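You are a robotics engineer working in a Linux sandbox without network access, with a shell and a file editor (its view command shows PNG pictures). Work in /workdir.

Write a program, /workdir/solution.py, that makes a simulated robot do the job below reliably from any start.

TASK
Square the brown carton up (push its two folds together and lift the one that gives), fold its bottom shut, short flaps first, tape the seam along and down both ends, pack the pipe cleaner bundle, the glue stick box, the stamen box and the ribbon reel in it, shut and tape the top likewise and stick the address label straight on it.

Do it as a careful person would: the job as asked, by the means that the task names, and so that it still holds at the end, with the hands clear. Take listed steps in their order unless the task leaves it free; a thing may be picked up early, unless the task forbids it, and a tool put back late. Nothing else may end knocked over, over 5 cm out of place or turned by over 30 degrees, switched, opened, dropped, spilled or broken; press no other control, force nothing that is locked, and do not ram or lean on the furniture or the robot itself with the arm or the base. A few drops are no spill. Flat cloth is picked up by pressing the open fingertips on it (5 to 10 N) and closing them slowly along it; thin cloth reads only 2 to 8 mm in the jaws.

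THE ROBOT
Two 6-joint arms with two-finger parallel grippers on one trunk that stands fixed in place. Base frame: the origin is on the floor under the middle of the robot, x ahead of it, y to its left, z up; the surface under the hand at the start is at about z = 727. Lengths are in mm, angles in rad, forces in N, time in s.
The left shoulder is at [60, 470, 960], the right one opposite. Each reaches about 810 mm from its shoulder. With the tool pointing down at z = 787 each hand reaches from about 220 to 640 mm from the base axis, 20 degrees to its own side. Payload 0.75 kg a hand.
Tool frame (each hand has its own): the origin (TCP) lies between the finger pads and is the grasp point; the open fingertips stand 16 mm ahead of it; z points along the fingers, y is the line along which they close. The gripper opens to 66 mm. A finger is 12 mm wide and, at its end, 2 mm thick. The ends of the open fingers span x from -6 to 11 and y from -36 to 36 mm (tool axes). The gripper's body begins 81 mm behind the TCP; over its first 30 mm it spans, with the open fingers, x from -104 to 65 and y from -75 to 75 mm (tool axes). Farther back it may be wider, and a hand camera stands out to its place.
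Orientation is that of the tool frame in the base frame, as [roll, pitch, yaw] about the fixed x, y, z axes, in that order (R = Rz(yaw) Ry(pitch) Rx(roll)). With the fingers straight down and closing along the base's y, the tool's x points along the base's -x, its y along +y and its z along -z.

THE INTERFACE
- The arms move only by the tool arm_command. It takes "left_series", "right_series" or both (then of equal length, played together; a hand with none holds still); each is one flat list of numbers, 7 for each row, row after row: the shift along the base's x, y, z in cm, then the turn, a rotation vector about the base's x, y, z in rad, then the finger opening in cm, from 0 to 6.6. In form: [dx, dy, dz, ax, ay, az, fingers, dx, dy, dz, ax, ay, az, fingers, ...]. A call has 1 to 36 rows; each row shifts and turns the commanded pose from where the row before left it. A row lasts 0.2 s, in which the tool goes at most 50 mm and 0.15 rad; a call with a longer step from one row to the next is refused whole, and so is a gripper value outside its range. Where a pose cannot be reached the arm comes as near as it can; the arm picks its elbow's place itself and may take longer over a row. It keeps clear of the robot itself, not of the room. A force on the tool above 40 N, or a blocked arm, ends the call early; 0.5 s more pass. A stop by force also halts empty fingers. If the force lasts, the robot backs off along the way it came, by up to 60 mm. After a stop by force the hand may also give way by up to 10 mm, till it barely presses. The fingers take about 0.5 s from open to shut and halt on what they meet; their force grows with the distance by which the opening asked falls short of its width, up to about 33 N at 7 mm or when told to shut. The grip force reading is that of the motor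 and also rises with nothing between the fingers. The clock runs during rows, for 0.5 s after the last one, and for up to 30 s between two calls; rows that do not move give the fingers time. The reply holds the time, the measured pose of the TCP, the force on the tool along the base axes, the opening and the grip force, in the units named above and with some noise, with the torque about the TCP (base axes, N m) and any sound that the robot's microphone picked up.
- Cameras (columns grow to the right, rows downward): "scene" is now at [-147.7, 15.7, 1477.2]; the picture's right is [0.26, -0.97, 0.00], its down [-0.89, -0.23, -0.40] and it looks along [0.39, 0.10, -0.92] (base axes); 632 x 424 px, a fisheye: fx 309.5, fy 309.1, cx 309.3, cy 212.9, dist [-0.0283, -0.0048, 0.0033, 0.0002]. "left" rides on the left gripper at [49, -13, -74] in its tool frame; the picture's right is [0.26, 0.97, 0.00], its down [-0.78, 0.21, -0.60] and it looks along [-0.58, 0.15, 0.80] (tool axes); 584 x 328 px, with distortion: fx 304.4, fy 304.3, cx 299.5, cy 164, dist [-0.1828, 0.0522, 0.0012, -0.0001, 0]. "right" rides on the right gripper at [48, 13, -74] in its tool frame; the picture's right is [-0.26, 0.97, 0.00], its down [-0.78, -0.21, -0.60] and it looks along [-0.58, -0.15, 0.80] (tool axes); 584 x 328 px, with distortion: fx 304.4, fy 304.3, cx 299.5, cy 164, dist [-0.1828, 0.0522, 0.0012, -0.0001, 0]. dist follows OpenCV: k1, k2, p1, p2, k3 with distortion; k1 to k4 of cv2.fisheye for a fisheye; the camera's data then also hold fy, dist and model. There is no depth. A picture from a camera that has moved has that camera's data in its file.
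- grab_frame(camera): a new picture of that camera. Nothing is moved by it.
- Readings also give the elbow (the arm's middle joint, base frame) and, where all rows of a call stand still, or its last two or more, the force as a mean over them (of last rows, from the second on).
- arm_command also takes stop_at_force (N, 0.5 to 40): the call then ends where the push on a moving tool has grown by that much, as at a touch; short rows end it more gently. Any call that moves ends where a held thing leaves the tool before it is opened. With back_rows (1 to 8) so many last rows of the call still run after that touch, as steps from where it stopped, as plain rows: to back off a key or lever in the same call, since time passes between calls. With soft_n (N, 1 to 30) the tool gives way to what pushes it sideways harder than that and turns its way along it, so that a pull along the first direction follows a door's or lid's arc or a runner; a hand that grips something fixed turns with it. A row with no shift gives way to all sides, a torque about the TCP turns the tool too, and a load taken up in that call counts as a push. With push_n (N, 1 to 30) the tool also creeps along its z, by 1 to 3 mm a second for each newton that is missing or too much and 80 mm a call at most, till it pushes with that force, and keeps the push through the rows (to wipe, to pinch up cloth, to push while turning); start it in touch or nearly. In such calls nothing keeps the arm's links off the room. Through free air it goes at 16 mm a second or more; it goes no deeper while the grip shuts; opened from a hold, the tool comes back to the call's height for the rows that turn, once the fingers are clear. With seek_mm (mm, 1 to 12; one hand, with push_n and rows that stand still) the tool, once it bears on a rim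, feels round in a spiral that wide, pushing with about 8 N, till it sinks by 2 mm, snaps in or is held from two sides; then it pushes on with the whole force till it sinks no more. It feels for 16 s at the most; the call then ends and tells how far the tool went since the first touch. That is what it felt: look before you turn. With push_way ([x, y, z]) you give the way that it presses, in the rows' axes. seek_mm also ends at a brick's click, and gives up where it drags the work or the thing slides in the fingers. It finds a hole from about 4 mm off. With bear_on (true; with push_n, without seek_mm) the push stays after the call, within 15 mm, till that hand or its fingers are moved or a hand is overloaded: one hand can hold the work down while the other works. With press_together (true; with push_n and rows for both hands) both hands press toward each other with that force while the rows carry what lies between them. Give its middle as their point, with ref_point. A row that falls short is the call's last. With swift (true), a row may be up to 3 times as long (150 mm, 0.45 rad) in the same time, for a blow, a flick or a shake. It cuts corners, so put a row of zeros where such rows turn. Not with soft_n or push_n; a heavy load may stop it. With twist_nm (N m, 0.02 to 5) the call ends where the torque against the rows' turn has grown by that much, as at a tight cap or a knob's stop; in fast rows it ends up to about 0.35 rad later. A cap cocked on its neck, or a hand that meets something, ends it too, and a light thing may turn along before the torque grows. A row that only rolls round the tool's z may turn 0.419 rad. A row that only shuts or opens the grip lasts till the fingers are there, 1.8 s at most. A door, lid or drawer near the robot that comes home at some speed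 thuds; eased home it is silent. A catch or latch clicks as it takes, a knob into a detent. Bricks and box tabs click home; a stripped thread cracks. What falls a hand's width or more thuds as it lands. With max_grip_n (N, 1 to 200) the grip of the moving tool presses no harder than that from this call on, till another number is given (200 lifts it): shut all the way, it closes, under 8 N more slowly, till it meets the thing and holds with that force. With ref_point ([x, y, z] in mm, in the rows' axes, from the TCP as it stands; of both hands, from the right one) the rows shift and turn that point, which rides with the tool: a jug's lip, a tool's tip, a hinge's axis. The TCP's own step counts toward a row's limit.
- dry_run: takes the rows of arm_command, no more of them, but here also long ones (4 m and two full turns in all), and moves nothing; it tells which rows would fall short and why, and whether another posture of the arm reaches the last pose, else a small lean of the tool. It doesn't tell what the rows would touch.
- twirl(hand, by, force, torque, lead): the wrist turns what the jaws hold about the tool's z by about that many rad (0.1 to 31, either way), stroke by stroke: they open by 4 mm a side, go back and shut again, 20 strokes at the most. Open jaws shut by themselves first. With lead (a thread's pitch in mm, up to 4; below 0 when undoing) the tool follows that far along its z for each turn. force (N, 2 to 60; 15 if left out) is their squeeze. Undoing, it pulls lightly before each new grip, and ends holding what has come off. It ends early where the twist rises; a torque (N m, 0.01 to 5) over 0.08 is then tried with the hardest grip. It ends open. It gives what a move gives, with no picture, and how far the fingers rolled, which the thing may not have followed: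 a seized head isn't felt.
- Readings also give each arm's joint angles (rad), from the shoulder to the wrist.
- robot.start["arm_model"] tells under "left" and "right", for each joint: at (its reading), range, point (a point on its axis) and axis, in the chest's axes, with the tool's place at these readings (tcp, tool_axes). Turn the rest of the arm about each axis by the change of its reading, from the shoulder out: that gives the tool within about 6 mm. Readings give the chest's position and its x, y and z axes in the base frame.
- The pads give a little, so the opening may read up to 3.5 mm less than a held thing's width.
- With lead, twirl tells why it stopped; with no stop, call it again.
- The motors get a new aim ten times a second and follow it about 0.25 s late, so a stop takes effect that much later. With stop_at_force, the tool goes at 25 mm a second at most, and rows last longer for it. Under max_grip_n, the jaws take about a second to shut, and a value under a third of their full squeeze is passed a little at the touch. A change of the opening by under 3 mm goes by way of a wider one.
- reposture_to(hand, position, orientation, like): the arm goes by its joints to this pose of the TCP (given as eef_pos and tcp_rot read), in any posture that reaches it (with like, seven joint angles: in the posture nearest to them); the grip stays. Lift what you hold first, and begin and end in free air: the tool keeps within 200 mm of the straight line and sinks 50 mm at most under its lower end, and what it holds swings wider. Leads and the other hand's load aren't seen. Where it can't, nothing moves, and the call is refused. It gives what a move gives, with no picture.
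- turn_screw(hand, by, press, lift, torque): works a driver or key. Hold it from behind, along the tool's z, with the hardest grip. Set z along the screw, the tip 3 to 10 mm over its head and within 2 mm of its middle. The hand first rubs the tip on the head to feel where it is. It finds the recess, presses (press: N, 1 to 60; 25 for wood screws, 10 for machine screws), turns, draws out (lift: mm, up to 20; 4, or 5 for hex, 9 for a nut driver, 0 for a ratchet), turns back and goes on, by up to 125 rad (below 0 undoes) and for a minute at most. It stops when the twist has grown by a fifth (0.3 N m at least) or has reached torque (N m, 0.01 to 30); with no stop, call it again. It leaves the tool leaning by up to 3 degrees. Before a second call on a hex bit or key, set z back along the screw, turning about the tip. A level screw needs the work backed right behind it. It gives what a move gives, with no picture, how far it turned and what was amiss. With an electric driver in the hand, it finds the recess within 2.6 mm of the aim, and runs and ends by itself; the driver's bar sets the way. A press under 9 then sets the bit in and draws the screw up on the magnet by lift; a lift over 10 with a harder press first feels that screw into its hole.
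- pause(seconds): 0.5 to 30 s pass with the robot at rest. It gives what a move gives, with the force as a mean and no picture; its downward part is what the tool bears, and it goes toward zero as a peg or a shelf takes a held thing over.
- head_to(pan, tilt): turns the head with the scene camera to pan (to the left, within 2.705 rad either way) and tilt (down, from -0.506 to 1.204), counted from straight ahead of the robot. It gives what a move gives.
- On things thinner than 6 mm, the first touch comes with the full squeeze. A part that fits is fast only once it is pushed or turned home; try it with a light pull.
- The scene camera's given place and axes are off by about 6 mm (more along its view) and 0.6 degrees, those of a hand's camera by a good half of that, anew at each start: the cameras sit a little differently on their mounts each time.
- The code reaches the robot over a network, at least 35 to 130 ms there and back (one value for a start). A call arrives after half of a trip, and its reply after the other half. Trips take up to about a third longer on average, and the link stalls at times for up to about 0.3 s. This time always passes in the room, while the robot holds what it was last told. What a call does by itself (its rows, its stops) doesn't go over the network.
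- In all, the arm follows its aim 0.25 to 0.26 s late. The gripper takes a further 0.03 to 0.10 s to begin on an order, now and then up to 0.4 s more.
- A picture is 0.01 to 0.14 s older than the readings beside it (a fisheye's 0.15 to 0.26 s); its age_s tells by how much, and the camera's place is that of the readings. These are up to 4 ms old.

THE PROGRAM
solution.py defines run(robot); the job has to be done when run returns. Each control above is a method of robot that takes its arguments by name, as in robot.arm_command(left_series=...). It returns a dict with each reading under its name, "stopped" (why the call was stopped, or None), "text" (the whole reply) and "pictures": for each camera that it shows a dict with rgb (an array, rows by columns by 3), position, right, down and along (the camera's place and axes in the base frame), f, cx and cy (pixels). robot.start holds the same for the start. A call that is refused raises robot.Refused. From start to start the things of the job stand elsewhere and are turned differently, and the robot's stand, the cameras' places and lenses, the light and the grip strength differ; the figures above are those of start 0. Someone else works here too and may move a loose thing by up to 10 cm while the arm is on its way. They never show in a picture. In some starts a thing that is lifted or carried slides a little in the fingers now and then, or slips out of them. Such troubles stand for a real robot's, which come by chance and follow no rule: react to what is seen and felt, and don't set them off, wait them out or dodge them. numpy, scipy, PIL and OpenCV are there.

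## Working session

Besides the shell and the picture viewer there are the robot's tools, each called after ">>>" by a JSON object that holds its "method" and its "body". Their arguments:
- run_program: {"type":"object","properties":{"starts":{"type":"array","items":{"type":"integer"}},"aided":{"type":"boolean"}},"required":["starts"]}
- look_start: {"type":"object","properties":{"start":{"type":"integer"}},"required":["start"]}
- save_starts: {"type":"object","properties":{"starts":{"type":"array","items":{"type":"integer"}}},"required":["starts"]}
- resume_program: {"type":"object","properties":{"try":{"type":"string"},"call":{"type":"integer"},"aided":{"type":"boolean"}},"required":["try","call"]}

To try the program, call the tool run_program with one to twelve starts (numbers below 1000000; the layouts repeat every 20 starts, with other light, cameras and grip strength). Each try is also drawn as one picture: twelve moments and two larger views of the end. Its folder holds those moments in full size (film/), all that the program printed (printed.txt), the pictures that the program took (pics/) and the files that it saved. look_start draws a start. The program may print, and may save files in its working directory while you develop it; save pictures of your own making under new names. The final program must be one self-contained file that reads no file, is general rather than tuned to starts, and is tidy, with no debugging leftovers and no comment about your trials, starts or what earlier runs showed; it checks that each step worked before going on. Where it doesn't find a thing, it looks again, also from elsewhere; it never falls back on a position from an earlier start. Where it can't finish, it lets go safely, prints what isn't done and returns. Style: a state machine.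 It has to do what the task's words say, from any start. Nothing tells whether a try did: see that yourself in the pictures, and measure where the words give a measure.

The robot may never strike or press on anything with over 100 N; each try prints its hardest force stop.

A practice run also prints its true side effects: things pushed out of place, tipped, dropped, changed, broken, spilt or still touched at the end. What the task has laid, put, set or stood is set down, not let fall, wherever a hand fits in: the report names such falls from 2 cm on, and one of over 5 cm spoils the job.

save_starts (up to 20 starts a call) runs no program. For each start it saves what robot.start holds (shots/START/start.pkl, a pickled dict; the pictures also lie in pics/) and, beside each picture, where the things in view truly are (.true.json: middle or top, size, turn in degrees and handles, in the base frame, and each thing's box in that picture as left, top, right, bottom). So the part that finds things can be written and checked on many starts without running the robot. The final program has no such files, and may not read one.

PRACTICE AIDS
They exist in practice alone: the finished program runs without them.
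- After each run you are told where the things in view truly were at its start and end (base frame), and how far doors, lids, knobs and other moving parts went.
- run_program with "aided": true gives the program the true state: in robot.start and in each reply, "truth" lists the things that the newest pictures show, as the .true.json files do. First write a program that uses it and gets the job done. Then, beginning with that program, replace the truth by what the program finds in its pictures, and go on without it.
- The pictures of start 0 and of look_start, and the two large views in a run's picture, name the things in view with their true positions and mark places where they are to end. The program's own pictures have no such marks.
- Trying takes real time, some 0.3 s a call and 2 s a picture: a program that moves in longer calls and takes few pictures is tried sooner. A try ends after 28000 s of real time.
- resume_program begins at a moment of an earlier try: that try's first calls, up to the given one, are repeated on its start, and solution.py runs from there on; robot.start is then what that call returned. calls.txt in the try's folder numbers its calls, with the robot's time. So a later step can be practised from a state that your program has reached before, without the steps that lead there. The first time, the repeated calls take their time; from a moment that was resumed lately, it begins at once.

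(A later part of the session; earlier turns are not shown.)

```bash
cd /workdir/dev; cat src/10_base.py src/20_rig.py
```

```text
"""Set up, tape, pack, shut and label a carton with two arms.

The job is a state machine (class Job). Every state looks before it acts and
checks its result; one that fails is tried again a few times. Lengths are in
mm and forces in N. Joint angles are in rad, all other angles in degrees.
"""
import copy
import itertools
import math
from collections import Counter, namedtuple

import cv2
import numpy as np
from scipy.optimize import least_squares
from scipy.spatial.transform import Rotation


class Trouble(Exception):
    """A step did not work."""


class OutOfReach(Trouble):
    """An arm cannot take a pose."""


class Stopped(Trouble):
    """The robot ended a move early."""


# ---------------------------------------------------------------- geometry

X, Y, Z = np.eye(3)
ZERO = np.zeros(3)
Pose = namedtuple("Pose", "p R grip", defaults=(None,))


def vec(*values):
    return np.array(values, float)


def norm(v):
    return float(np.linalg.norm(v))


def unit(v):
    return np.asarray(v, float) / norm(v)


def sin(degrees):
    return math.sin(math.radians(degrees))


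def cos(degrees):
    return math.cos(math.radians(degrees))


def rx(a):
    return np.array([[1, 0, 0], [0, cos(a), -sin(a)], [0, sin(a), cos(a)]])


def ry(a):
    return np.array([[cos(a), 0, sin(a)], [0, 1, 0], [-sin(a), 0, cos(a)]])


def rz(a):
    return np.array([[cos(a), -sin(a), 0], [sin(a), cos(a), 0], [0, 0, 1]])


def rotvec(matrix):
    return Rotation.from_matrix(matrix).as_rotvec()


def rotmat(vector):
    return cv2.Rodrigues(np.array(vector, float))[0]


def orthogonal(columns):
    u, _, v = np.linalg.svd(np.array(columns, float).T)
    return u @ v


def heading_of(v):
    return math.degrees(math.atan2(v[1], v[0]))


def wrap(angle, period=360):
    return (angle + period / 2) % period - period / 2


def at_height(point, z):
    return vec(point[0], point[1], z)


def aim(heading, pitch, roll=0):
    """Tool axes for fingers that point to a heading, by pitch below level.
    With no roll the hand's camera is underneath and the jaws close sideways."""
    return rz(heading) @ ry(pitch + 90) @ rz(roll)


def reach(point, axes, grip=None, part=(0, 0, 16)):
    """The pose that brings a part of the hand, by default its tip, to a point."""
    return Pose(np.asarray(point, float) - axes @ part, axes, grip)


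def shifted(pose, shift, grip=None):
    return Pose(pose.p + shift, pose.R, pose.grip if grip is None else grip)


# -------------------------------------------------------------------- arms

HANDS = ("left", "right")
SIDE = {"left": 1, "right": -1}
OPEN = 66
UPPER_ARM, FOREARM, HAND, CRANK = 305.94, 300.0, 199.8, 11.247
JOINT_RANGE = np.array([[-3.054, 3.054], [-1.815, 1.222], [0.035, 3.106],
                        [-3.054, 3.054], [-1.833, 2.199], [-3.054, 3.054]])
JOINT_STIFFNESS = vec(43, 265, 227, 78, 37, 10.4) * 1000
JOINT_FRICTION = vec(2.5, 3.7, 6, 3, 4.3, 2.7) / 1000
FRICTION_PER_SAG = vec(0, 0.52, 0.2, 0.2, 0, 0.3)
SAG_PER_LEVER = np.array([[0, 0, 0, 0], [11.6, 13, 0.6, 0], [0, 6, 2, 0],
                          [0, 0, 8, 0], [0, 0, 6.5, 0], [0, 0, 0, -3]]) / 1000
HAND_CORNERS = np.array([[0, 36, 16], [0, -36, 16], [23, 75, -70], [23, -75, -70],
                         [-26, 75, -70], [-26, -75, -70], [0, 75, -105], [0, -75, -105],
                         [65, 0, -70], [65, 0, -110], [-104, 0, -100], [-104, 0, -140],
                         [0, 0, -200]], float)


class Arm:
    """One arm's kinematics and calibration, and what it was last told."""

    def __init__(self, name, shoulder):
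        side = SIDE[name]
        self.name = name
        self.shoulder = shoulder
        self.signs = vec(-side, 1, 1, -side, 1, -side)
        self.offset = np.zeros(6)        # true joint angles less their readings
        self.mount = None                # the hand camera's pose in the tool frame
        self.readings = np.zeros(6)
        self.drive = np.zeros(6)         # the way each joint last turned, -1 to 1
        self.command = self.goal = None
        self.trims = 0
        self.grip = OPEN
        self.push = ZERO
        self.carry()

    def carry(self, weight=0.0, middle=ZERO, tip=(0, 0, 16), play=1.0):
        """Set the load, the point that presses, and how loosely it rolls in the jaws."""
        self.weight, self.middle, self.tip, self.play = weight, middle, vec(*tip), play

    def chain(self, joints):
        """Joint axes, a point on each of them, and the tool's axes."""
        q = np.degrees(joints * self.signs)
        base = rz(q[0])
        elbow = self.shoulder + base @ ry(q[1] + CRANK) @ Z * UPPER_ARM
        fore = base @ ry(q[1] + q[2] - 90)
        wrist = elbow + fore[:, 0] * FOREARM
        hand = fore @ rx(q[3]) @ ry(q[4])
        axes = np.array([Z, base[:, 1], base[:, 1], fore[:, 0], hand[:, 1], hand[:, 0]])
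        points = np.array([self.shoulder, self.shoulder, elbow, wrist, wrist, wrist])
        return axes * self.signs[:, None], points, hand @ rx(q[5]) @ ry(90)

    def forward(self, joints):
        _, points, tool = self.chain(joints)
        return Pose(points[-1] + tool[:, 2] * HAND, tool)

    def stretch(self, pose):
        return norm(pose.p - pose.R[:, 2] * HAND - self.shoulder)

    def inverse(self, pose, near=None):
        """Joint angles for a pose: with the wrist bent forward, or nearest to near."""
        wrist = pose.p - pose.R[:, 2] * HAND - self.shoulder
        span = norm(wrist)
        if not 100 < span < UPPER_ARM + FOREARM - 1:
            raise OutOfReach(f"the {self.name} arm does not reach {pose.p.round()}")
        rise = math.acos((UPPER_ARM**2 + span**2 - FOREARM**2) / (2 * UPPER_ARM * span))
        bend = math.acos((UPPER_ARM**2 + FOREARM**2 - span**2) / (2 * UPPER_ARM * FOREARM))
        swing = heading_of(wrist)
        lift = math.degrees(math.acos(wrist[2] / span) - rise) - CRANK
        elbow = 180 - math.degrees(bend) + CRANK
        m = (rz(swing) @ ry(lift + elbow - 90)).T @ pose.R @ ry(-90)
        ways = [self.signs * [*np.radians([swing, lift, elbow]),
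                              math.atan2(s * m[1, 0], -s * m[2, 0]),
                              s * math.acos(np.clip(m[0, 0], -1, 1)),
                              math.atan2(s * m[0, 1], s * m[0, 2])] for s in (1, -1)]
        return ways[0] if near is None else min(ways, key=lambda q: abs(q - near).max())

    def slack(self, joints):
        read = joints - self.offset
        return min((read - JOINT_RANGE[:, 0]).min(), (JOINT_RANGE[:, 1] - read).min())

    def can_reach(self, *poses, stretch=595):
        return all(110 < self.stretch(pose) < stretch and self.slack(self.inverse(pose)) > 0.06
                   for pose in poses)

    def pose(self):
        return self.forward(self.readings + self.offset)

    def lead(self, joints, drive, push):
        """How far the soft joints have to be told beyond the angles wanted, to
        make up for their sag and friction and for the load, and to push."""
        axes, points, tool = self.chain(joints)
        links = np.array([(points[2] - points[0]) / UPPER_ARM,
                          (points[3] - points[2]) / FOREARM, tool[:, 2], tool[:, 0]])
        levers = np.outer(axes[:, 1], links[:, 0]) - np.outer(axes[:, 0], links[:, 1])
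        sag = (levers * SAG_PER_LEVER).sum(1)
        friction = JOINT_FRICTION + abs(sag) * FRICTION_PER_SAG
        tcp = points[-1] + tool[:, 2] * HAND
        torque = (np.cross(axes, tcp + tool @ self.tip - points) @ push
                  + np.cross(axes, tcp + tool @ self.middle - points) @ Z * self.weight)
        torque[5] *= self.play
        return 0.85 * friction * drive - sag + torque / JOINT_STIFFNESS

    def resync(self):
        """Work out from the readings what the arm is being told."""
        self.push, self.trims, self.goal = ZERO, 0, self.pose()
        self.command = self.forward(self.readings + self.lead(self.readings, self.drive, ZERO))

    def trim(self):
        """After a move through free air, learn from what is left of the way."""
        gain = max(0.3, 0.9 / (1 + self.trims))
        now = self.pose()
        self.trims += 1
        self.command = Pose(self.command.p + gain * (now.p - self.goal.p),
                            rotmat(gain * rotvec(now.R @ self.goal.R.T)) @ self.command.R)

    def row(self, pose, joints, before, push):
        """The row of arm_command that takes the hand one step on, to a true pose."""
        self.drive = np.clip(self.drive + (joints - before) / 0.004, -1, 1)
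        told = self.forward(joints - self.offset + self.lead(joints, self.drive, push))
        shift, turn = told.p - self.command.p, rotvec(told.R @ self.command.R.T)
        shift *= 49 / max(49, norm(shift))
        turn *= 0.148 / max(0.148, norm(turn))
        self.command = Pose(self.command.p + shift, rotmat(turn) @ self.command.R)
        self.goal, self.grip, self.push = Pose(pose.p, pose.R), pose.grip, push
        return [float(v) for v in (*shift / 10, *turn, min(pose.grip / 10, 6.6))]

    def lowest(self, pose):
        return (pose.p[2] + np.vstack([HAND_CORNERS, self.tip]) @ pose.R[2]).min()

    def swing(self, target, count):
        """Poses to a target with the wrist's joints turning evenly and the wrist on a
        straight line, raised where the hand would dip under its two ends."""
        first, last = self.inverse(self.goal, self.readings), self.inverse(target)
        poses = []
        for share in np.linspace(0, 1, count + 1)[1:]:
            axes = self.forward(first + share * (last - first)).R
            wrist = sum(k * (end.p - end.R[:, 2] * HAND)
                        for k, end in ((1 - share, self.goal), (share, target)))
            joints = self.inverse(Pose(wrist + axes[:, 2] * HAND, axes))
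            joints[3:] = (first + share * (last - first))[3:]
            floor = (1 - share) * self.lowest(self.goal) + share * self.lowest(target)
            while self.lowest(self.forward(joints)) < floor - 3 and joints[1] > -1.5:
                joints[1] -= 0.01
            poses.append(self.forward(joints)._replace(grip=target.grip))
        return poses


# ----------------------------------------------------------------- cameras

class Camera:
    """A picture with the place and the lens of the camera that took it."""

    def __init__(self, picture):
        self.p = vec(*picture["position"])
        self.R = orthogonal([picture["right"], picture["down"], picture["along"]])
        self.focal = vec(picture["f"], picture["fy"])
        self.centre = vec(picture["cx"], picture["cy"])
        self.lens = vec(*picture["dist"])
        self.fisheye = picture["model"] == "fisheye"
        self.rgb = np.asarray(picture["rgb"], np.float32)
        self.clear = np.ones(self.rgb.shape[:2], np.float32)   # 0 where the robot is in the way

    def placed(self, position, axes):
        other = copy.copy(self)
        other.p, other.R = position, axes
        return other

    def project(self, points):
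        v = (np.asarray(points, float) - self.p) @ self.R
        k = self.lens
        if self.fisheye:
            r = np.hypot(v[..., 0], v[..., 1]) + 1e-9
            t = np.arctan2(r, v[..., 2])
            flat = v[..., :2] * (t * np.polyval([*k[::-1], 1], t * t) / r)[..., None]
        else:
            depth = np.maximum(v[..., 2], 0.3 * np.hypot(v[..., 0], v[..., 1]) + 1e-9)
            x, y = v[..., 0] / depth, v[..., 1] / depth
            r2 = x * x + y * y
            scale = 1 + r2 * (k[0] + r2 * (k[1] + r2 * k[4]))
            flat = np.stack([x * scale + 2 * k[2] * x * y + k[3] * (r2 + 2 * x * x),
                             y * scale + 2 * k[3] * x * y + k[2] * (r2 + 2 * y * y)], -1)
        return flat * self.focal + self.centre

    def hide(self, corners):
        """Mark what a convex body covers in the picture."""
        points = np.linspace(corners[:, None], corners[None], 7).reshape(-1, 3)
        v = (points - self.p) @ self.R
        points = points[v[:, 2] > 0.45 * np.hypot(v[:, 0], v[:, 1])]
        if len(points):
            hull = cv2.convexHull(self.project(points).astype(np.int32))
            cv2.fillConvexPoly(self.clear, hull, 0)
            cv2.polylines(self.clear, [hull], True, 0, 3 if self.fisheye else 21)


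def sample(image, pixels):
    """The image's values at any array of pixel positions; zero outside it."""
    pixels = np.asarray(pixels, np.float32)
    count = pixels[..., 0].size
    grid = np.resize(pixels, (count // 1024 + 1, min(count, 1024), 2))
    values = cv2.remap(image, grid, None, cv2.INTER_LINEAR)
    return values.reshape(-1, *image.shape[2:])[:count].reshape(*pixels.shape[:-1],
                                                                *image.shape[2:])


# ------------------------------------------------------------------- robot

FINGER = np.array([(x, y, z) for z, xs, ys in ((17, (-7, 11), (-1, 4)), (-20, (-17, 20), (1, 17)),
                                               (-50, (-26, 29), (3, 27)), (-75, (-26, 29), (4, 28)))
                   for x in xs for y in ys], float)
BALL = np.array([unit(v) for v in itertools.product((-1, 0, 1), repeat=3) if sum(map(abs, v)) % 2])


class Rig:
    """The robot, moved by where its hands truly are."""

    def __init__(self, robot):
        self.robot = robot
        self.reply = robot.start
        self.heard = []
        self.scene_shift, self.scene_turn = ZERO, np.eye(3)
        chest = vec(*self.reply["chest position"]).round()
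        self.arms = {hand: Arm(hand, chest + (60, 470 * SIDE[hand], 0)) for hand in HANDS}
        self.take(self.reply)
        for hand, arm in self.arms.items():
            arm.resync()
            camera = Camera(robot.start["pictures"][hand])
            arm.mount = Pose((camera.p - arm.goal.p) @ arm.goal.R, arm.goal.R.T @ camera.R)

    def take(self, reply):
        self.reply = reply
        for hand, arm in self.arms.items():
            arm.readings = np.delete(vec(*reply[hand + "_joint angles"]), 2)
        for line in reply.get("text", "").splitlines():
            if line.startswith("heard:"):
                self.heard += line[6:].replace(",", " ").split()

    def width(self, hand):
        return self.reply[hand + "_grip_width"]

    def move(self, paths, step=35, turn=0.11, rows=1, hold=0, push=None, trim=False, **options):
        """Lead hands through poses on straight lines, by step mm and turn rad a row
        at most. push gives the force that a hand builds up on the way."""
        paths = {hand: [way] if isinstance(way, Pose) else way for hand, way in paths.items()}
        plans = self._divide(paths, step, turn, rows)
        steps = {}
        for hand, plan in plans.items():
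            arm = self.arms[hand]
            joints = [arm.inverse(arm.goal, arm.readings)]
            for pose in plan:
                joints.append(arm.inverse(pose, joints[-1]))
                if arm.slack(joints[-1]) < min(0.02, arm.slack(joints[0])):
                    raise OutOfReach(f"the {hand} arm would run into a joint's stop")
            force = (push or {}).get(hand, arm.push)
            forces = np.linspace(arm.push, force, len(plan) + 1)[1:]
            steps[hand] = list(zip(plan, joints[1:], joints, forces))
            steps[hand] += [(plan[-1], joints[-1], joints[-1], force)] * hold
        for start in range(0, max(map(len, steps.values())), 36):
            series = {hand + "_series": [v for s in some[start:start + 36]
                                         for v in self.arms[hand].row(*s)]
                      for hand, some in steps.items()}
            self.take(self.robot.arm_command(**series, **options))
            if self.reply["stopped"]:
                for hand in paths:
                    self.arms[hand].resync()
                raise Stopped(self.reply["stopped"])
        if trim:
            for hand in paths:
                self.arms[hand].trim()

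    def _divide(self, paths, step, turn, rows):
        """One pose a row for each hand, all hands passing their n-th pose together."""
        plans = {hand: [self.arms[hand].goal._replace(grip=self.arms[hand].grip)] for hand in paths}
        for n in range(max(map(len, paths.values()))):
            legs = {hand: (plans[hand][-1], way[min(n, len(way) - 1)])
                    for hand, way in paths.items()}
            count = math.ceil(max(max(rows, norm(b.p - a.p) / step, norm(rotvec(b.R @ a.R.T)) / turn)
                                  for a, b in legs.values()))
            for hand, (a, b) in legs.items():
                grip = a.grip if b.grip is None else b.grip
                about = rotvec(b.R @ a.R.T)
                plans[hand] += [Pose(a.p + k * (b.p - a.p), rotmat(k * about) @ a.R, grip)
                                for k in np.linspace(0, 1, count + 1)[1:]]
        return {hand: plan[1:] for hand, plan in plans.items()}

    def travel(self, targets, pace=0.125, **options):
        """Bring hands to other postures through free air."""
        arms = {hand: self.arms[hand] for hand in targets}
        count = 1
        for hand, arm in arms.items():
            way = [arm.goal] + arm.swing(targets[hand], 8)
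            for a, b in zip(way, way[1:]):
                count = max(count, 8 * norm(rotvec(b.R @ a.R.T)) / pace,
                            8 * norm(b.p - a.p) / (330 * pace))
            change = arm.inverse(targets[hand]) - arm.readings
            count = max(count, abs(change).max() / (1.5 * pace))
        self.move({hand: arm.swing(targets[hand], math.ceil(count)) for hand, arm in arms.items()},
                  step=48, turn=0.145, trim=True, **options)

    def picture(self, name):
        """A new picture, with the camera where it truly is and the robot masked out."""
        camera = Camera(self.robot.grab_frame(camera=name)["pictures"][name])
        if name == "scene":
            camera = camera.placed(camera.p + self.scene_shift, self.scene_turn @ camera.R)
        else:
            tool, mount = self.arms[name].pose(), self.arms[name].mount
            camera = camera.placed(tool.p + tool.R @ mount.p, tool.R @ mount.R)
        for hand, arm in self.arms.items():
            tool = arm.pose()
            for side in (1, -1):
                finger = (FINGER + Y * self.width(hand) / 2) * (1, side, 1)
                camera.hide(tool.p + finger @ tool.R.T)
            if hand != name:
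                camera.hide(tool.p + HAND_CORNERS[2:] @ tool.R.T)
                joints = arm.chain(arm.readings + arm.offset)[1]
                for ends in (joints[1:3], joints[2:4]):
                    camera.hide((ends[:, None] + 42 * BALL).reshape(-1, 3))
        return camera
```

```bash
cd /workdir/dev; cat lib.py
```

```text
import numpy as np, cv2, math, time, pickle
from scipy.spatial.transform import Rotation as Rot
np.set_printoptions(precision=1, suppress=True, linewidth=200)
OUT=[]
import builtins,io
def print(*a,**k):
    f=io.StringIO(); builtins.print(*a,file=f,**k); OUT.append(f.getvalue())
A=lambda *v: np.array(v,float)
X,Y,Z=np.eye(3)
def unit(v):
    v=np.asarray(v,float); return v/np.linalg.norm(v)
def frame(z,y):
    z=unit(z); y=np.asarray(y,float); y=unit(y-z*(y@z)); return np.column_stack([np.cross(y,z),y,z])
def rot(ax,a): return Rot.from_rotvec(unit(ax)*math.radians(a)).as_matrix()
def rz(a): return rot(Z,a)
def ry(a): return rot(Y,a)
def rx(a): return rot(X,a)
DOWN=frame([0,0,-1],[0,1,0])
def aim(head,pitch,roll=0):
    "tool points to heading head, pitch below level; roll 0: camera underneath"
    return rz(head)@ry(pitch-90)@DOWN@rz(roll)
LIM=np.array([[-3.054,3.054],[-1.815,1.2217],[0.035,3.106],[-3.054,3.054],[-1.8326,2.199],[-3.054,3.054]])
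SH={'left':np.array([60,470,960.]),'right':np.array([60,-470,960.])}
SG={'left':np.array([-1,1,1,-1,1,-1]),'right':np.ones(6)}
T0=np.array([[0,0,1],[0,1,0],[-1,0,0.]])
L1,L2,L3,OFF=305.94,300.,199.8,0.1963
def E(ax,a):
    c,s=math.cos(a),math.sin(a)
    return np.array([[1,0,0],[0,c,-s],[0,s,c]] if ax=='x' else [[c,0,s],[0,1,0],[-s,0,c]] if ax=='y' else [[c,-s,0],[s,c,0],[0,0,1]])
def chain(h,q):
    q=np.array(q)*SG[h]; ax=[];pt=[]
    R=E('z',q[0]); ax+=[Z,R[:,1],R[:,1]]; el=SH[h]+R@E('y',q[1]+OFF)@[0,0,L1]; pt+=[SH[h],SH[h],el]
    R=R@E('y',q[1]+q[2]-np.pi/2); w=el+R[:,0]*L2; ax+=[R[:,0]]; R=R@E('x',q[3]); ax+=[R[:,1]]; R=R@E('y',q[4]); ax+=[R[:,0]]; pt+=[w,w,w]
    R=R@E('x',q[5])@T0
    return np.array(ax)*SG[h][:,None],np.array(pt),el,w,R
def fk(h,q,full=False):
    q=np.array(q)*SG[h]
    R=E('z',q[0]); el=SH[h]+R@E('y',q[1]+OFF)@[0,0,L1]
    R=R@E('y',q[1]+q[2]-np.pi/2); w=el+R[:,0]*L2
    R=R@E('x',q[3])@E('y',q[4])@E('x',q[5])@T0
    if full: return el,w,w+R[:,2]*L3,R
    return w+R[:,2]*L3,R
def ik_all(h,p,R):
    w=np.asarray(p)-R[:,2]*L3-SH[h]; d=np.linalg.norm(w)
    if d>L1+L2-1: return []
    q0=math.atan2(w[1],w[0]); th=math.atan2(math.hypot(w[0],w[1]),w[2])
    a=math.acos(np.clip((L1*L1+d*d-L2*L2)/(2*L1*d),-1,1)); e=math.acos(np.clip((L1*L1+L2*L2-d*d)/(2*L1*L2),-1,1))
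    q1=th-a-OFF; q2=np.pi-e+OFF
    M=(E('z',q0)@E('y',q1+q2-np.pi/2)).T@R@T0.T
    out=[]
    for s in(1,-1):
        q4=s*math.acos(np.clip(M[0,0],-1,1))
        out.append(np.array([q0,q1,q2,math.atan2(s*M[1,0],-s*M[2,0]),q4,math.atan2(s*M[0,1],s*M[0,2])])*SG[h])
    return out
def margin(q): return min((q-LIM[:,0]).min(),(LIM[:,1]-q).min())
def q6(j): return np.delete(np.array(j),2)
def tr(r,name): 
    a=[t for t in r['truth'] if t['name']==name]
    return a[0] if a else None
HANDS=('left','right')
def ortho(M):
    u,_,v=np.linalg.svd(M); return u@v
CAM={'left':(A(49,-13,-74.),ortho(np.array([[0.26, 0.97, 0.00],[-0.78, 0.21, -0.60],[-0.58, 0.15, 0.80]]).T)),'right':(A(48,13,-74.),ortho(np.array([[-0.26, 0.97, 0.00],[-0.78, -0.21, -0.60],[-0.58, -0.15, 0.80]]).T))}
def levers(h,q):
    ax,pt,el,w,R=chain(h,q); V=np.array([(el-SH[h])/L1,(w-el)/L2,R[:,2],R[:,0]])
    return np.outer(ax[:,1],V[:,0])-np.outer(ax[:,0],V[:,1])
SAG=np.array([[0,0,0,0],[11.6,13,.6,0],[0,6,2,0],[0,0,8,0],[0,0,6.5,0],[0,0,0,-3.]])/1000
def servo(h,q):
    g=(levers(h,q)*SAG).sum(1); return g,A(2.5,3.7,6,3,4.3,2.7)/1000+abs(g)*A(0,.52,.2,.2,0,.3)
def rv(R): return Rot.from_matrix(R).as_rotvec()
def rm(v): return Rot.from_rotvec(v).as_matrix()
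def ik(h,p,R,near):
    c=ik_all(h,p,R)
    if not c: raise RuntimeError(f'{h} out of reach {p}')
    return min(c,key=lambda x:abs(x-near).max())
KP=A(43,265,227,78,37,10.4)
def yield_(h,q,F,pt=A(0,0,16)):
    ax,o,el,w,R=chain(h,q); p=w+R@(pt+[0,0,L3]); return np.cross(ax,p-o)@F/1000/KP
QOFF={'left':np.radians([.5,-.6,.9,.33,-2.1,-5.3]),'right':np.radians([.25,-.6,.8,.25,-1.5,1.5])}
class B:
    def __init__(s,robot):
        s.r=robot; s.last=robot.start; s.log=[]; s.n=0; s.off=dict(QOFF)
        if 'left_eef_pos' not in s.last: s.last=robot.pause(seconds=0.5)
        s.push={h:np.zeros(3) for h in HANDS}; s.soft={h:np.ones(6) for h in HANDS}; s.tip={h:A(0,0,16) for h in HANDS}; s.load={h:(0*Z,0*Z) for h in HANDS}; s.cmd={}; s.goal={}; s.dir={}; s.grip={}
        for h in HANDS:
            s.sync(h); s.grip[h]=(s.last[h+'_grip_width'] if s.last[h+'_gripper_force']<3 else 0)
    def sync(s,h):
        q=s.q(h); s.dir.setdefault(h,np.zeros(6)); g,f=servo(h,q); s.cmd[h]=fk(h,q-g+f*s.dir[h]+yield_(h,q,*s.load[h])); s.goal[h]=s.pose(h); s.push[h]=np.zeros(3)
    def pose(s,h): return fk(h,s.q(h)+s.off[h])
    def q(s,h): return ik(h,np.array(s.last[h+'_eef_pos']),Rot.from_euler('xyz',s.last[h+'_tcp_rot']).as_matrix(),q6(s.last[h+'_joint angles'])) if 0 else q6(s.last[h+'_joint angles'])
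    def F(s,h): return np.array(s.last[h+'_contact_force'])
    def move(s,step=35,ang=0.11,hold=0,quiet=False,free=False,push={},rows=1,**kw):
        T={h:kw.pop(h) for h in HANDS if h in kw}
        T={h:(w if isinstance(w,list) else [w]) for h,w in T.items()}
        m=max(len(w) for w in T.values()); cur=dict(s.goal); q={h:ik(h,*cur[h],s.q(h)) for h in T}; st={h:[] for h in T}; dr=dict(s.dir); gr=dict(s.grip)
        for k in range(m):
            n=rows; seg={}
            for h,w in T.items():
                p,R,g=w[min(k,len(w)-1)]; p0,R0=cur[h]
                p=p0 if p is None else np.array(p,float); R=R0 if R is None else R
                if g is not None: gr[h]=g
                seg[h]=(p-p0,rv(R@R0.T),p0,R0); cur[h]=(p,R)
                n=max(n,math.ceil(np.linalg.norm(seg[h][0])/step),math.ceil(np.linalg.norm(seg[h][1])/ang))
            for h,(d,v,p0,R0) in seg.items():
                for i in range(1,n+1):
                    P=(p0+d*i/n,rm(v*i/n)@R0); c=ik(h,*P,q[h])
                    if margin(c-s.off[h])<0.03 or abs(c-q[h]).max()>1.2: raise RuntimeError(f'{h} limit at {P[0]} {np.degrees(c)} from {np.degrees(q[h])}')
                    dr[h]=np.clip(dr[h]+(c-q[h])/.004,-1,1); q[h]=c; g,f=servo(h,c)
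                    F=s.push[h]+(push.get(h,s.push[h])-s.push[h])*(k+i/n)/m
                    st[h].append((P,fk(h,c-s.off[h]-g+.85*f*dr[h]+s.soft[h]*(yield_(h,c,F,s.tip[h])+yield_(h,c,*s.load[h]))),dr[h],gr[h]))
        s.push.update(push)
        for h in T: st[h]+=[st[h][-1]]*hold
        N=len(st[h])
        for i in range(0,N,36):
            a={}
            for h in T:
                p,R=s.cmd[h]; rows=[]
                for P,(p1,R1),d,g in st[h][i:i+36]:
                    dp=p1-p; v=rv(R1@R.T); dp*=min(1,49/(np.linalg.norm(dp)+1e-9)); v*=min(1,.148/(np.linalg.norm(v)+1e-9)); p=p+dp; R=rm(v)@R
                    rows+=[*(dp/10),*v,min(g/10,6.6)]
                s.cmd[h]=(p,R); s.goal[h]=P; s.dir[h]=d; s.grip[h]=g; a[h+'_series']=[float(x) for x in rows]
            s.last=s.r.arm_command(**a,**kw); s.n+=1
            extra=[l for l in s.last['text'].split('\n') if not l.startswith(('t:','left_','right_','chest','head','left joints','right joints','stops so far'))]
            if extra: print('   TEXT',extra)
            if s.last['stopped']: break
        for h in T:
            p,R=s.pose(h); e=p-s.goal[h][0]; v=rv(R@s.goal[h][1].T)
            if not quiet: print(f"#{s.n} {s.last['t']:.0f}s",h[0],p,'e',e,np.degrees(v),'F',s.F(h).round().astype(int),'w',s.last[h+'_grip_width'])
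            if s.last['stopped'] or 'push_n' in kw or 'soft_n' in kw: s.sync(h)
            elif free: s.cmd[h]=(s.cmd[h][0]+.7*e,rm(.7*v)@s.cmd[h][1])
        return s.last
    def jmove(s,**kw):
        T={h:kw.pop(h) for h in HANDS if h in kw}; q0={h:ik(h,*s.goal[h],s.q(h)) for h in T}
        q1={h:(ik_all(h,T[h][0],T[h][1])[0] if len(T[h])==3 else T[h][0]) for h in T}; n=max(1,*[math.ceil(abs(q1[h]-q0[h]).max()/0.1) for h in T])
        return s.move(**{h:[(*fk(h,q0[h]+(q1[h]-q0[h])*i/n),T[h][-1]) for i in range(1,n+1)] for h in T},step=45,ang=.135,**{'free':True,**kw})
    def pic(s,c):
        r=s.r.grab_frame(camera=c); s.n+=1; s.truth=r.get('truth',[])
        P=r['pictures'][c]
        s.log.append(dict(n=s.n,cam=c,pic=P,truth=s.truth,cmd=dict(s.cmd),read={k:v for k,v in s.last.items() if k not in('pictures','truth','text')}))
        return P
    def save(s): pickle.dump(s.log,open('log.pkl','wb'))
    def carton(s,T=None):
        T=s.last.get('truth',[]) if T is None else T
        o=[]
        for t in T:
            n=t['name']
            if n=='brown carton': o.insert(0,f"C{t['centre']} yaw {t['yaw']} tilt {t['tilt']}")
            elif n.startswith('brown carton') and 'now' in t: o.append(''.join(w[0] for w in n.split()[2:])+(f"={t['now']:.0f}" if 'flap' in n else f"={t['now']}"))
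        print('    ',' '.join(o[:1]+sorted(x for x in o[1:] if not x.endswith(('f=0','f=-0')))))
    def head(s,pan,tilt):
        s.last=s.r.head_to(pan=pan,tilt=tilt); s.n+=1
def at(p,R,pt,g=None): return (np.array(p,float)-R@np.array(pt,float),R,g)
def run(robot):
    b=B(robot)
    try: main(b)
    except Exception:
        import traceback; print(traceback.format_exc()[-900:])
    finally:
        b.save(); open('out.txt','w').write(''.join(OUT))
TIP=(0,0,16)
def ang(b):
    return np.median([t['now'] if 'back' not in t['name'] else 180-t['now'] for t in b.last['truth'] if t['name'].endswith('wall')])
GRASP=[A(-192,32.3,-7),aim(0,50,180)]
def gunp(o,G,g=0):
    return (o+G@GRASP[0],G@GRASP[1],g)
def holding(b,w=5):
    b.soft['right'][5]=2.3
    b.tip['right']=-GRASP[0]@GRASP[1]; b.load['right']=(w*Z,(A(-117,42,0)-GRASP[0])@GRASP[1])
def gunR(head,psi):
    "psi>0: handle leans toward the travel"
    return rz(head)@rx(-psi)@np.column_stack([-Z,-Y,-X])
def gun(b):
    t=tr(b.last,'blue tape gun')
    if t:
        p,R=b.pose('right'); G=R@GRASP[1].T; o=p-G@GRASP[0]; print('    roller',o,'slip',(t['centre']-o)@G-[-141,50,0],(t['handles'][0]-o)@G-[-234,32.3,0] if 'handles' in t else '','tilt',t['tilt'])
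def others(b):
    for t in b.last['truth']:
        if 'tape' in t['name'] and 'gun' not in t['name']: print('    ',t)
def true_gun(b):
    t=tr(b.last,'blue tape gun'); p,R=b.pose('right'); G=R@GRASP[1].T
    if not t or 'MOCK' in globals(): return p-G@GRASP[0],G
    c,h=np.array(t['centre']),np.array(t['handles'][0]); v=np.cross(G@unit([93,17.7,0]),unit(c-h)); G=rm(v)@G
    return (c+h)/2-G@A(-187.5,41.15,0),G
def refit(b):
    o,G=true_gun(b); p,R=b.pose('right'); GRASP[:]=[(p-o)@G,G.T@R]; holding(b)
```

```bash
cd /workdir/dev; for f in ok_square.py ok_short.py ok_long.py ok_tape.py ok_turn.py ok_label.py; do echo "#### $f"; cat $f; done
```

```text
#### ok_square.py
def main(b):
    b.head(-0.2,0.9)
    t=tr(b.last,'brown carton'); yaw=t['yaw']+90; M=rz(yaw); o=np.array(t['centre'])+M@Y*105; o[2]=0; V=M@Y
    P=lambda y,z,x=0:o+M@A(x,y,z)
    RL=aim(-75+yaw,52,-90); RR=aim(90+yaw,62,90)
    TL=(0,2*np.sign(RL[2,1]),16); TR=(0,2*np.sign(RR[2,1]),16); zl,zr=730.5,735.7
    b.jmove(left=at(P(8,775),RL,TL,0),right=at(P(-368,775),RR,TR,0),quiet=True)
    b.move(left=at(P(8,745),RL,TL,0),right=at(P(-368,750),RR,TR,0),free=True,quiet=True)
    b.move(left=[at(P(y,zl),RL,TL,0) for y in(8,0)],right=[at(P(y,zr),RR,TR,0) for y in(-368,-360)],step=5,quiet=True)
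    b.move(left=(None,None,0),right=(None,None,0),push={'left':-8*V,'right':8*V},rows=5,quiet=True)
    b.move(right=at(P(-359,zr+16),RR,TR,0),step=2,quiet=True); b.carton()
    if ang(b)<6: return
    def arc(th,r,o=0):
        a=math.radians(th); return at(P(-210-r*math.cos(a)-o*math.sin(a),730.5+r*math.sin(a)-o*math.cos(a)),RR,TR,0)
    b.move(left=(None,None,0),right=[arc(t,150) for t in(20,30,40)],step=10,push={'left':-2*V,'right':2*V},quiet=True)
    b.move(left=(None,None,0),right=[arc(t,150) for t in(50,60,72)],step=10); b.carton()
    def larc(ph,out=0):
        a=math.radians(ph); return at(P(-210+210*math.cos(a)+out,730.5+210*math.sin(a)),aim(-75+yaw,52-ph/2.5,-90),TL,0)
    for ph in(15,30,45,60,75):
        b.move(left=larc(ph),step=10); print(ph+72,end=''); b.carton()
    b.pic('scene');b.pic('right');b.pic('left')
    for ph,F in((60,1.5),(45,1),(30,.5),(18,0)):
        b.move(left=larc(ph),right=arc(72,150),step=10,quiet=True,push={'left':-F*V,'right':F*V}); print(ph+72,end=''); b.carton()
    b.move(left=larc(1),right=arc(89,150),step=8,quiet=True); b.carton()
    b.move(left=larc(1,20),right=arc(70,160),step=8,quiet=True); b.carton()
    b.move(left=[at(P(30,770),RL,TL,0),at(P(100,870),RL,TL,66)],quiet=True); b.carton()
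    if ang(b)<60 and 'MOCK' not in globals(): return
    t=tr(b.last,'brown carton'); yaw=t['yaw']+90; M=rz(yaw); o=np.array(t['centre'])+M@Y*105; o[2]=0; V=M@Y
    def both(c,phi,gap,yw):
        M=rz(yw); Q=M@ry(phi)
        return dict(left=at(c+Q@A(-15,106+gap,33),Q@aim(-90,0,-90),TIP,66),right=at(c+Q@A(-15,-106-gap,33),Q@aim(90,0,90),TIP,66))
    def seq(L): return {h:[d[h] for d in L] for h in HANDS}
    c=P(-105,804)
    b.jmove(**both(c+Z*20,0,70,yaw),quiet=True); b.move(**both(c,0,30,yaw),free=True); b.carton()
    b.move(**both(c,0,2,yaw),step=6); b.carton()
    b.move(**both(c,0,0,yaw),push={'left':-4*V,'right':4*V},rows=4); b.carton(); b.pic('scene')
    W=A(385,-110,853.5)
    b.move(**both(c+Z*90,0,0,yaw),step=20); b.carton()
    b.move(**seq([both((c+Z*90)*(1-k)+k*(W+Z*40),90*k,0,yaw*(1-k)) for k in np.linspace(0,1,16)[1:]]),step=20); b.carton()
    b.move(**both(W,90,0,0),step=6); b.carton()
    b.move(**both(W,90,0,0),push={'left':0*V,'right':0*V},rows=4,quiet=True)
    b.move(**both(W,90,60,0),step=10,quiet=True); b.carton()
    b.pic('scene');b.pic('right');b.pic('left')
    for t in b.last['truth']:
        if 'carton' in t['name']: print({k:v for k,v in t.items() if k in('name','centre','pivot','axis','now','yaw','tilt','top')})
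#### ok_short.py
def main(b):
    c=A(388.5,-110,853); M=rz(-1)
    def sf(h,a,r=50,o=3):
        s=1 if h=='left' else -1; t=math.radians(a)
        return at(c+M@A(0,s*(107-r*math.sin(t)+o*math.cos(t)),47+r*math.cos(t)+o*math.sin(t)),M@aim(-90*s,np.interp(a,[0,90,135],[15,50,64]),-90*s),TIP,0)
    def ff(a,F,d): 
        t=math.radians(a); return {h:F*(-s*d*math.cos(t)-Z*math.sin(t)) for h,s in(('left',1),('right',-1))}
    b.move(**{h:sf(h,0,50,25) for h in HANDS},free=True,quiet=True)
    b.move(**{h:sf(h,0,50,3) for h in HANDS},step=8,quiet=True)
    for a in([20,40],[60,75,90],[105,120],[135],[142]):
        b.move(**{h:[sf(h,x) for x in a] for h in HANDS},step=8,push=ff(a[-1],2,Y)); print(a[-1],end=''); b.carton()
    b.move(**{h:[sf(h,x) for x in range(120,-1,-15)]+[sf(h,0,100,30)] for h in HANDS},step=15,quiet=True,push=ff(0,0,Y)); b.carton()
    def lf(h,a,r=55,o=4):
        s=-1 if h=='left' else 1; t=math.radians(a)
        return at(c+M@A(s*(76.7-r*math.sin(t)+o*math.cos(t)),0,51+r*math.cos(t)+o*math.sin(t)),M@(aim(-62,50,-90) if s<0 else aim(115,35,90)),TIP,0)
    b.move(**{h:[lf(h,0,100,20),lf(h,0,55,20)] for h in HANDS},free=True,quiet=True)
    b.move(**{h:lf(h,0) for h in HANDS},step=8,quiet=True)
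    for a in([20,40],[60,75],[90]):
        b.move(**{h:[lf(h,x) for x in a] for h in HANDS},step=8,push=ff(a[-1],2.5,-X)); print(a[-1],end=''); b.carton()
    b.pic('scene')
    b.move(**{h:[lf(h,x) for x in(75,60,45,30)] for h in HANDS},step=10,push=ff(0,0,X),quiet=True)
    b.move(**{h:(b.goal[h][0]+A(0,s*120,40),None,66) for h,s in(('left',1),('right',-1))},quiet=True); b.carton()
    b.pic('scene');b.pic('left')
    for p in([420,-500,900],[560,-500,880],[620,-520,820],[400,-530,830]):
        R=aim(0,90,180)@ry(30)
        b.jmove(right=(A(*p),R,66),quiet=True,hold=1); b.pic('right')
    b.carton()
#### ok_long.py
def main(b):
    b.grip={h:0 for h in HANDS}
    c=A(389.7,-108,904); M=rz(-1)
    P=lambda *v:c+M@A(*v)
    RH=M@aim(90,67,-90); s=np.sign(RH[2,1])
    hold=lambda y,z:at(P(6,y,z),RH,(0,35*s,16),66)
    def gf(h,a,y,g,r=60):
        s=-1 if h=='left' else 1; Q=ry(-s*a)
        return at(P(s*76.7,-s*y,0)+M@Q@A(0,0,r),M@Q@(aim(-90,12,0) if s<0 else aim(90,12,180)),TIP,g)
    def lf(h,a,y,r=55,o=4):
        s=-1 if h=='left' else 1; t=math.radians(a)
        return at(P(s*(76.7-r*math.sin(t)+o*math.cos(t)),y,r*math.cos(t)+o*math.sin(t)),M@(aim(-80,42,-90) if s<0 else aim(100,42,90)),TIP,0)
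    b.jmove(right=hold(-60,150),left=gf('left',0,135,50),quiet=True)
    b.move(right=[hold(0,135),hold(50,115)],left=[gf('left',0,100,50),gf('left',0,70,50)],quiet=True,free=True)
    b.move(left=gf('left',0,70,0),hold=3); b.carton()
    b.move(right=[hold(50,32),hold(44,-6)],step=12,push={'right':-2*Z}); b.carton()
    b.move(left=[gf('left',a,70,0) for a in(20,40)],step=8,push={'left':-1*Z}); b.carton()
    b.pic('scene')
    b.move(right=[hold(44,45),hold(30,100),hold(-60,140)],step=25,push={'right':0*Z},quiet=True); b.carton()
    b.move(left=[gf('left',a,70,0) for a in(60,78)],step=8); b.carton()
    b.move(left=[gf('left',a,70,0) for a in(60,38)],step=12,push={'left':0*Z},quiet=True); b.carton()
    b.jmove(right=gf('right',0,150,50),quiet=True)
    b.move(right=gf('right',0,70,50),quiet=True); b.move(right=gf('right',0,70,0),hold=3); b.carton()
    b.move(right=[gf('right',a,70,0) for a in(20,40,60,78)],step=8,push={'right':-1*Z}); b.carton()
    b.move(right=[gf('right',a,70,0) for a in(60,38)],step=12,push={'right':0*Z},quiet=True)
    b.move(**{h:gf(h,38,70,20) for h in HANDS},hold=2,quiet=True)
    b.move(**{h:gf(h,38,140,20) for h in HANDS},quiet=True); b.carton()
    b.move(**{h:[lf(h,20,s*100,95),lf(h,15,0,60)] for h,s in(('left',1),('right',-1))},quiet=True)
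    b.move(**{h:[lf(h,x,0) for x in(30,45,60,75,90)] for h in HANDS},step=8,push={h:-5*Z for h in HANDS}); b.carton()
    b.pic('scene')
    b.move(**{h:[lf(h,x,0) for x in(75,60,45,30)] for h in HANDS},step=10,push={h:0*Z for h in HANDS},quiet=True)
    b.move(**{h:(b.goal[h][0]+A(0,s*120,40),None,66) for h,s in(('left',1),('right',-1))},quiet=True); b.carton()
    b.pic('scene')
#### ok_tape.py
def main(b):
    W=A(382.5,-152,853); H=43; M=rz(H); refit(b); b.sync('right'); b.grip={'left':66,'right':0}
    c=W+Z*52.8
    g=lambda y,z,psi:gunp(c+M@A(0,y,z),gunR(H,psi))
    RL=M@aim(-90,55,0); hold=lambda y,z:at(c+M@A(0,y,z),RL,TIP,66)
    b.goal['left']=hold(60,4)[:2]; b.cmd=CMD; b.push['left']=-12*Z
    def st(F=None,**k):
        b.move(quiet=True,**k,**({} if F is None else {'push':{'right':M@F}})); o,G=true_gun(b); print(b.n,'F',b.F('right')@M,'roller',(o-c)@M,'tilt',(tr(b.last,'blue tape gun')or{}).get('tilt'))
        return (o-c)@M
    st(right=g(-135,-52,0))
    st(4*Y,right=g(-121,-52,0),step=4,hold=2)
    st(4*Y,right=g(-121,-8,0),step=6)
    st(2*Y,right=g(-121,2,0),step=3,rows=3)
    st(right=[g(-118,18,0),g(-95,18,0)],step=4)
    st(right=g(-92,12.5,0),step=3)
    st(2*Y-8*Z,right=g(-90,12.5,0),rows=4)
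    if st(right=g(-60,12.5,5),step=6)[1]<-100: return
    st(right=g(0,12.5,10),step=8); b.pic('left')
    R2=aim(-100,35,-90); side=lambda z:at(c+M@A(55,20,z),R2,TIP,0)
    b.move(left=hold(60,40),push={'left':0*Z},step=12,quiet=True)
    b.move(left=at(c+M@A(70,70,50),RL,TIP,0),quiet=True); b.jmove(left=side(40),quiet=True); b.move(left=side(2),step=8,push={'left':-12*Z}); b.carton()
    st(right=g(50,12.5,25),step=8)
    st(right=g(98,12.5,40),step=8)
    st(1*Y,right=g(105,12.5,45),rows=4)
    st(right=[g(124,12.5,50),g(124,-8,55)],step=4)
    st(-4*Y,right=g(121,-10,55),rows=4)
    st(-4*Y,right=g(121,-52,55),step=5); b.carton()
    for psi in(35,20):
        st(-3*Y,right=g(121+(35-psi)*.4,-52,psi),step=6)
    st(-2*Y,right=g(127,-70,20),step=6)
    st(0*Y,right=g(150,-70,20),step=6)
    st(right=[g(160,-40,10),g(160,60,0),g(-130,80,0)],step=20); b.carton(); b.pic('scene')
#### ok_turn.py
def main(b):
    holding(b); b.cmd=CMD; b.grip={'left':0,'right':0}; b.push['left']=-12*Z
    G=rz(9.4); o=A(609.3,-537.3,754)
    b.move(left=(b.goal['left'][0]+Z*60,None,66),push={'left':0*Z},quiet=True)
    b.jmove(right=gunp(o+Z*80,G@ry(45)),quiet=True); b.move(right=gunp(o+Z*45,G),step=15,quiet=True); gun(b)
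    b.load['right']=(2*Z,b.load['right'][1]); b.move(right=gunp(o,G),step=5); gun(b)
    b.move(right=gunp(o,G,50),hold=3,quiet=True); b.load['right']=(0*Z,0*Z); b.soft['right'][:]=1; b.tip['right']=A(*TIP)
    b.move(right=gunp(o+Z*130,G,50),quiet=True); print(tr(b.last,'blue tape gun'))
    def both(c,gap,yw,pitch=50,phi=0,dz=0):
        M=rz(yw)@ry(phi)
        return dict(left=at(c+M@A(0,108.8+6*math.sin(math.radians(abs(pitch)))+gap,dz),M@aim(-90,pitch,0),TIP,66),right=at(c+M@A(0,-108.8-6*math.sin(math.radians(abs(pitch)))-gap,dz),M@aim(90,pitch,0),TIP,66))
    def seq(L): return {h:[d[h] for d in L] for h in HANDS}
    c=A(383,-154,853); W=A(385,-150,853)
    b.move(right=(b.goal['right'][0]+Z*150,None,66),quiet=True)
    b.jmove(**both(c+Z*110,50,43),quiet=True); b.move(**both(c,30,43),quiet=True); b.move(**both(c,-2,43),step=8,quiet=True)
    b.move(**seq([both(c+(W-c)*k,-2,43*(1-k),50-30*k*k,0,-8*k) for k in np.linspace(0,1,9)[1:]]),step=10,quiet=True); b.carton()
    b.move(**both(W,-1,0,20,0,-8),push={'left':-4*Y,'right':4*Y},rows=4); b.carton()
    b.move(**both(W+Z*45,-1,0,20,0,-8),step=12,quiet=True); b.carton()
    for ks in((15,30,45,60,75,90),(105,120,135,150,165,180)):
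        b.move(**seq([both(W+Z*45,-1,0,20*math.cos(math.radians(p))**3,p,-8) for p in ks])); b.carton()
    U=A(385,-150,780)
    b.move(**both(U+Z*20,-1,0,-20,180,-8),step=15,quiet=True); b.move(**both(U,-1,0,-20,180,-8),step=5); b.carton()
    b.move(**both(U,-1,0,-20,180,-8),push={h:0*Y for h in HANDS},rows=4,quiet=True)
    b.move(**seq([both(U,30,0,-20,180,-8),both(U+Z*200,60,0,-20,180,-8)]),step=20,quiet=True); b.carton(); b.pic('scene')
    def lf(h,a,r=55,o=4):
        s=-1 if h=='left' else 1; t=math.radians(a)
        return at(U+A(s*(76.7+r*math.sin(t)-o*math.cos(t)),-s*25,51+r*math.cos(t)+o*math.sin(t)),(aim(-100,45,-90) if s<0 else aim(80,45,90)),TIP,0)
    b.jmove(**{h:lf(h,-10,110) for h in HANDS},quiet=True)
    b.move(**{h:lf(h,-15,60) for h in HANDS},step=12,quiet=True)
    for a in((0,20,40),(60,80),(100,),(115,)):
        t=math.radians(a[-1]); b.move(**{h:[lf(h,x) for x in a] for h in HANDS},step=8,push={h:4*A(s*math.cos(t),0,-math.sin(t)) for h,s in(('left',-1),('right',1))}); b.carton()
    b.pic('scene')
    b.move(**{h:[lf(h,x) for x in(90,70,50,30,10)]+[lf(h,0,130)] for h in HANDS},step=12,push={h:0*Z for h in HANDS},quiet=True); b.carton(); b.pic('scene')
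#### ok_label.py
def main(b):
    def lab():
        t=tr(b.last,'address label'); print('    label',t and {k:v for k,v in t.items() if k in('centre','yaw','tilt','foot_top_z')})
    R=aim(0,14,-90); p=lambda x,z,g:at(A(x,145,z),R,TIP,g)
    b.move(left=(b.goal['left'][0]+A(-60,150,20),None,30),quiet=True)
    b.jmove(left=p(480,850,30),quiet=True); b.move(left=p(495,803,30),free=True,quiet=True); b.pic('left')
    b.move(left=p(523,800,30),step=6); b.pic('left')
    b.move(left=p(523,800,0),hold=4); lab()
    for x,z in((510,801),(480,803),(440,806),(420,900)):
        b.move(left=p(x,z,0),step=6 if z<850 else 20); lab()
    b.pic('left'); b.pic('scene')
    c=A(383,-154,905.8); M=rz(43); RL=M@aim(-90,16,-90); q=lambda y,z,g:at(c+M@A(-38,y,z),RL,TIP,g)
    RR=M@aim(60,50,0); r=lambda y,z,x=-38,g=0:at(c+M@A(x,y,z),RR,TIP,g)
    b.move(left=p(400,990,0),right=(A(412,-537,1020),None,66),quiet=True)
    b.jmove(left=q(40,60,0),right=r(-50,60,g=66),quiet=True); lab(); b.pic('right')
    for y,z in((42,25),(42,12),(42,4)):
        b.move(left=q(y,z,0),step=5); lab()
    b.pic('right')
    b.move(right=r(-15,25),quiet=True); b.move(right=r(-15,4),step=5,push={'right':-6*Z},hold=2); lab()
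    b.move(left=q(42,9,10),hold=3); lab()
    b.move(left=q(80,9,10),step=5); lab(); b.pic('scene')
    b.move(left=q(150,60,66),right=r(-50,60,g=66),push={'right':0*Z}); lab(); b.pic('right'); b.pic('scene')
```

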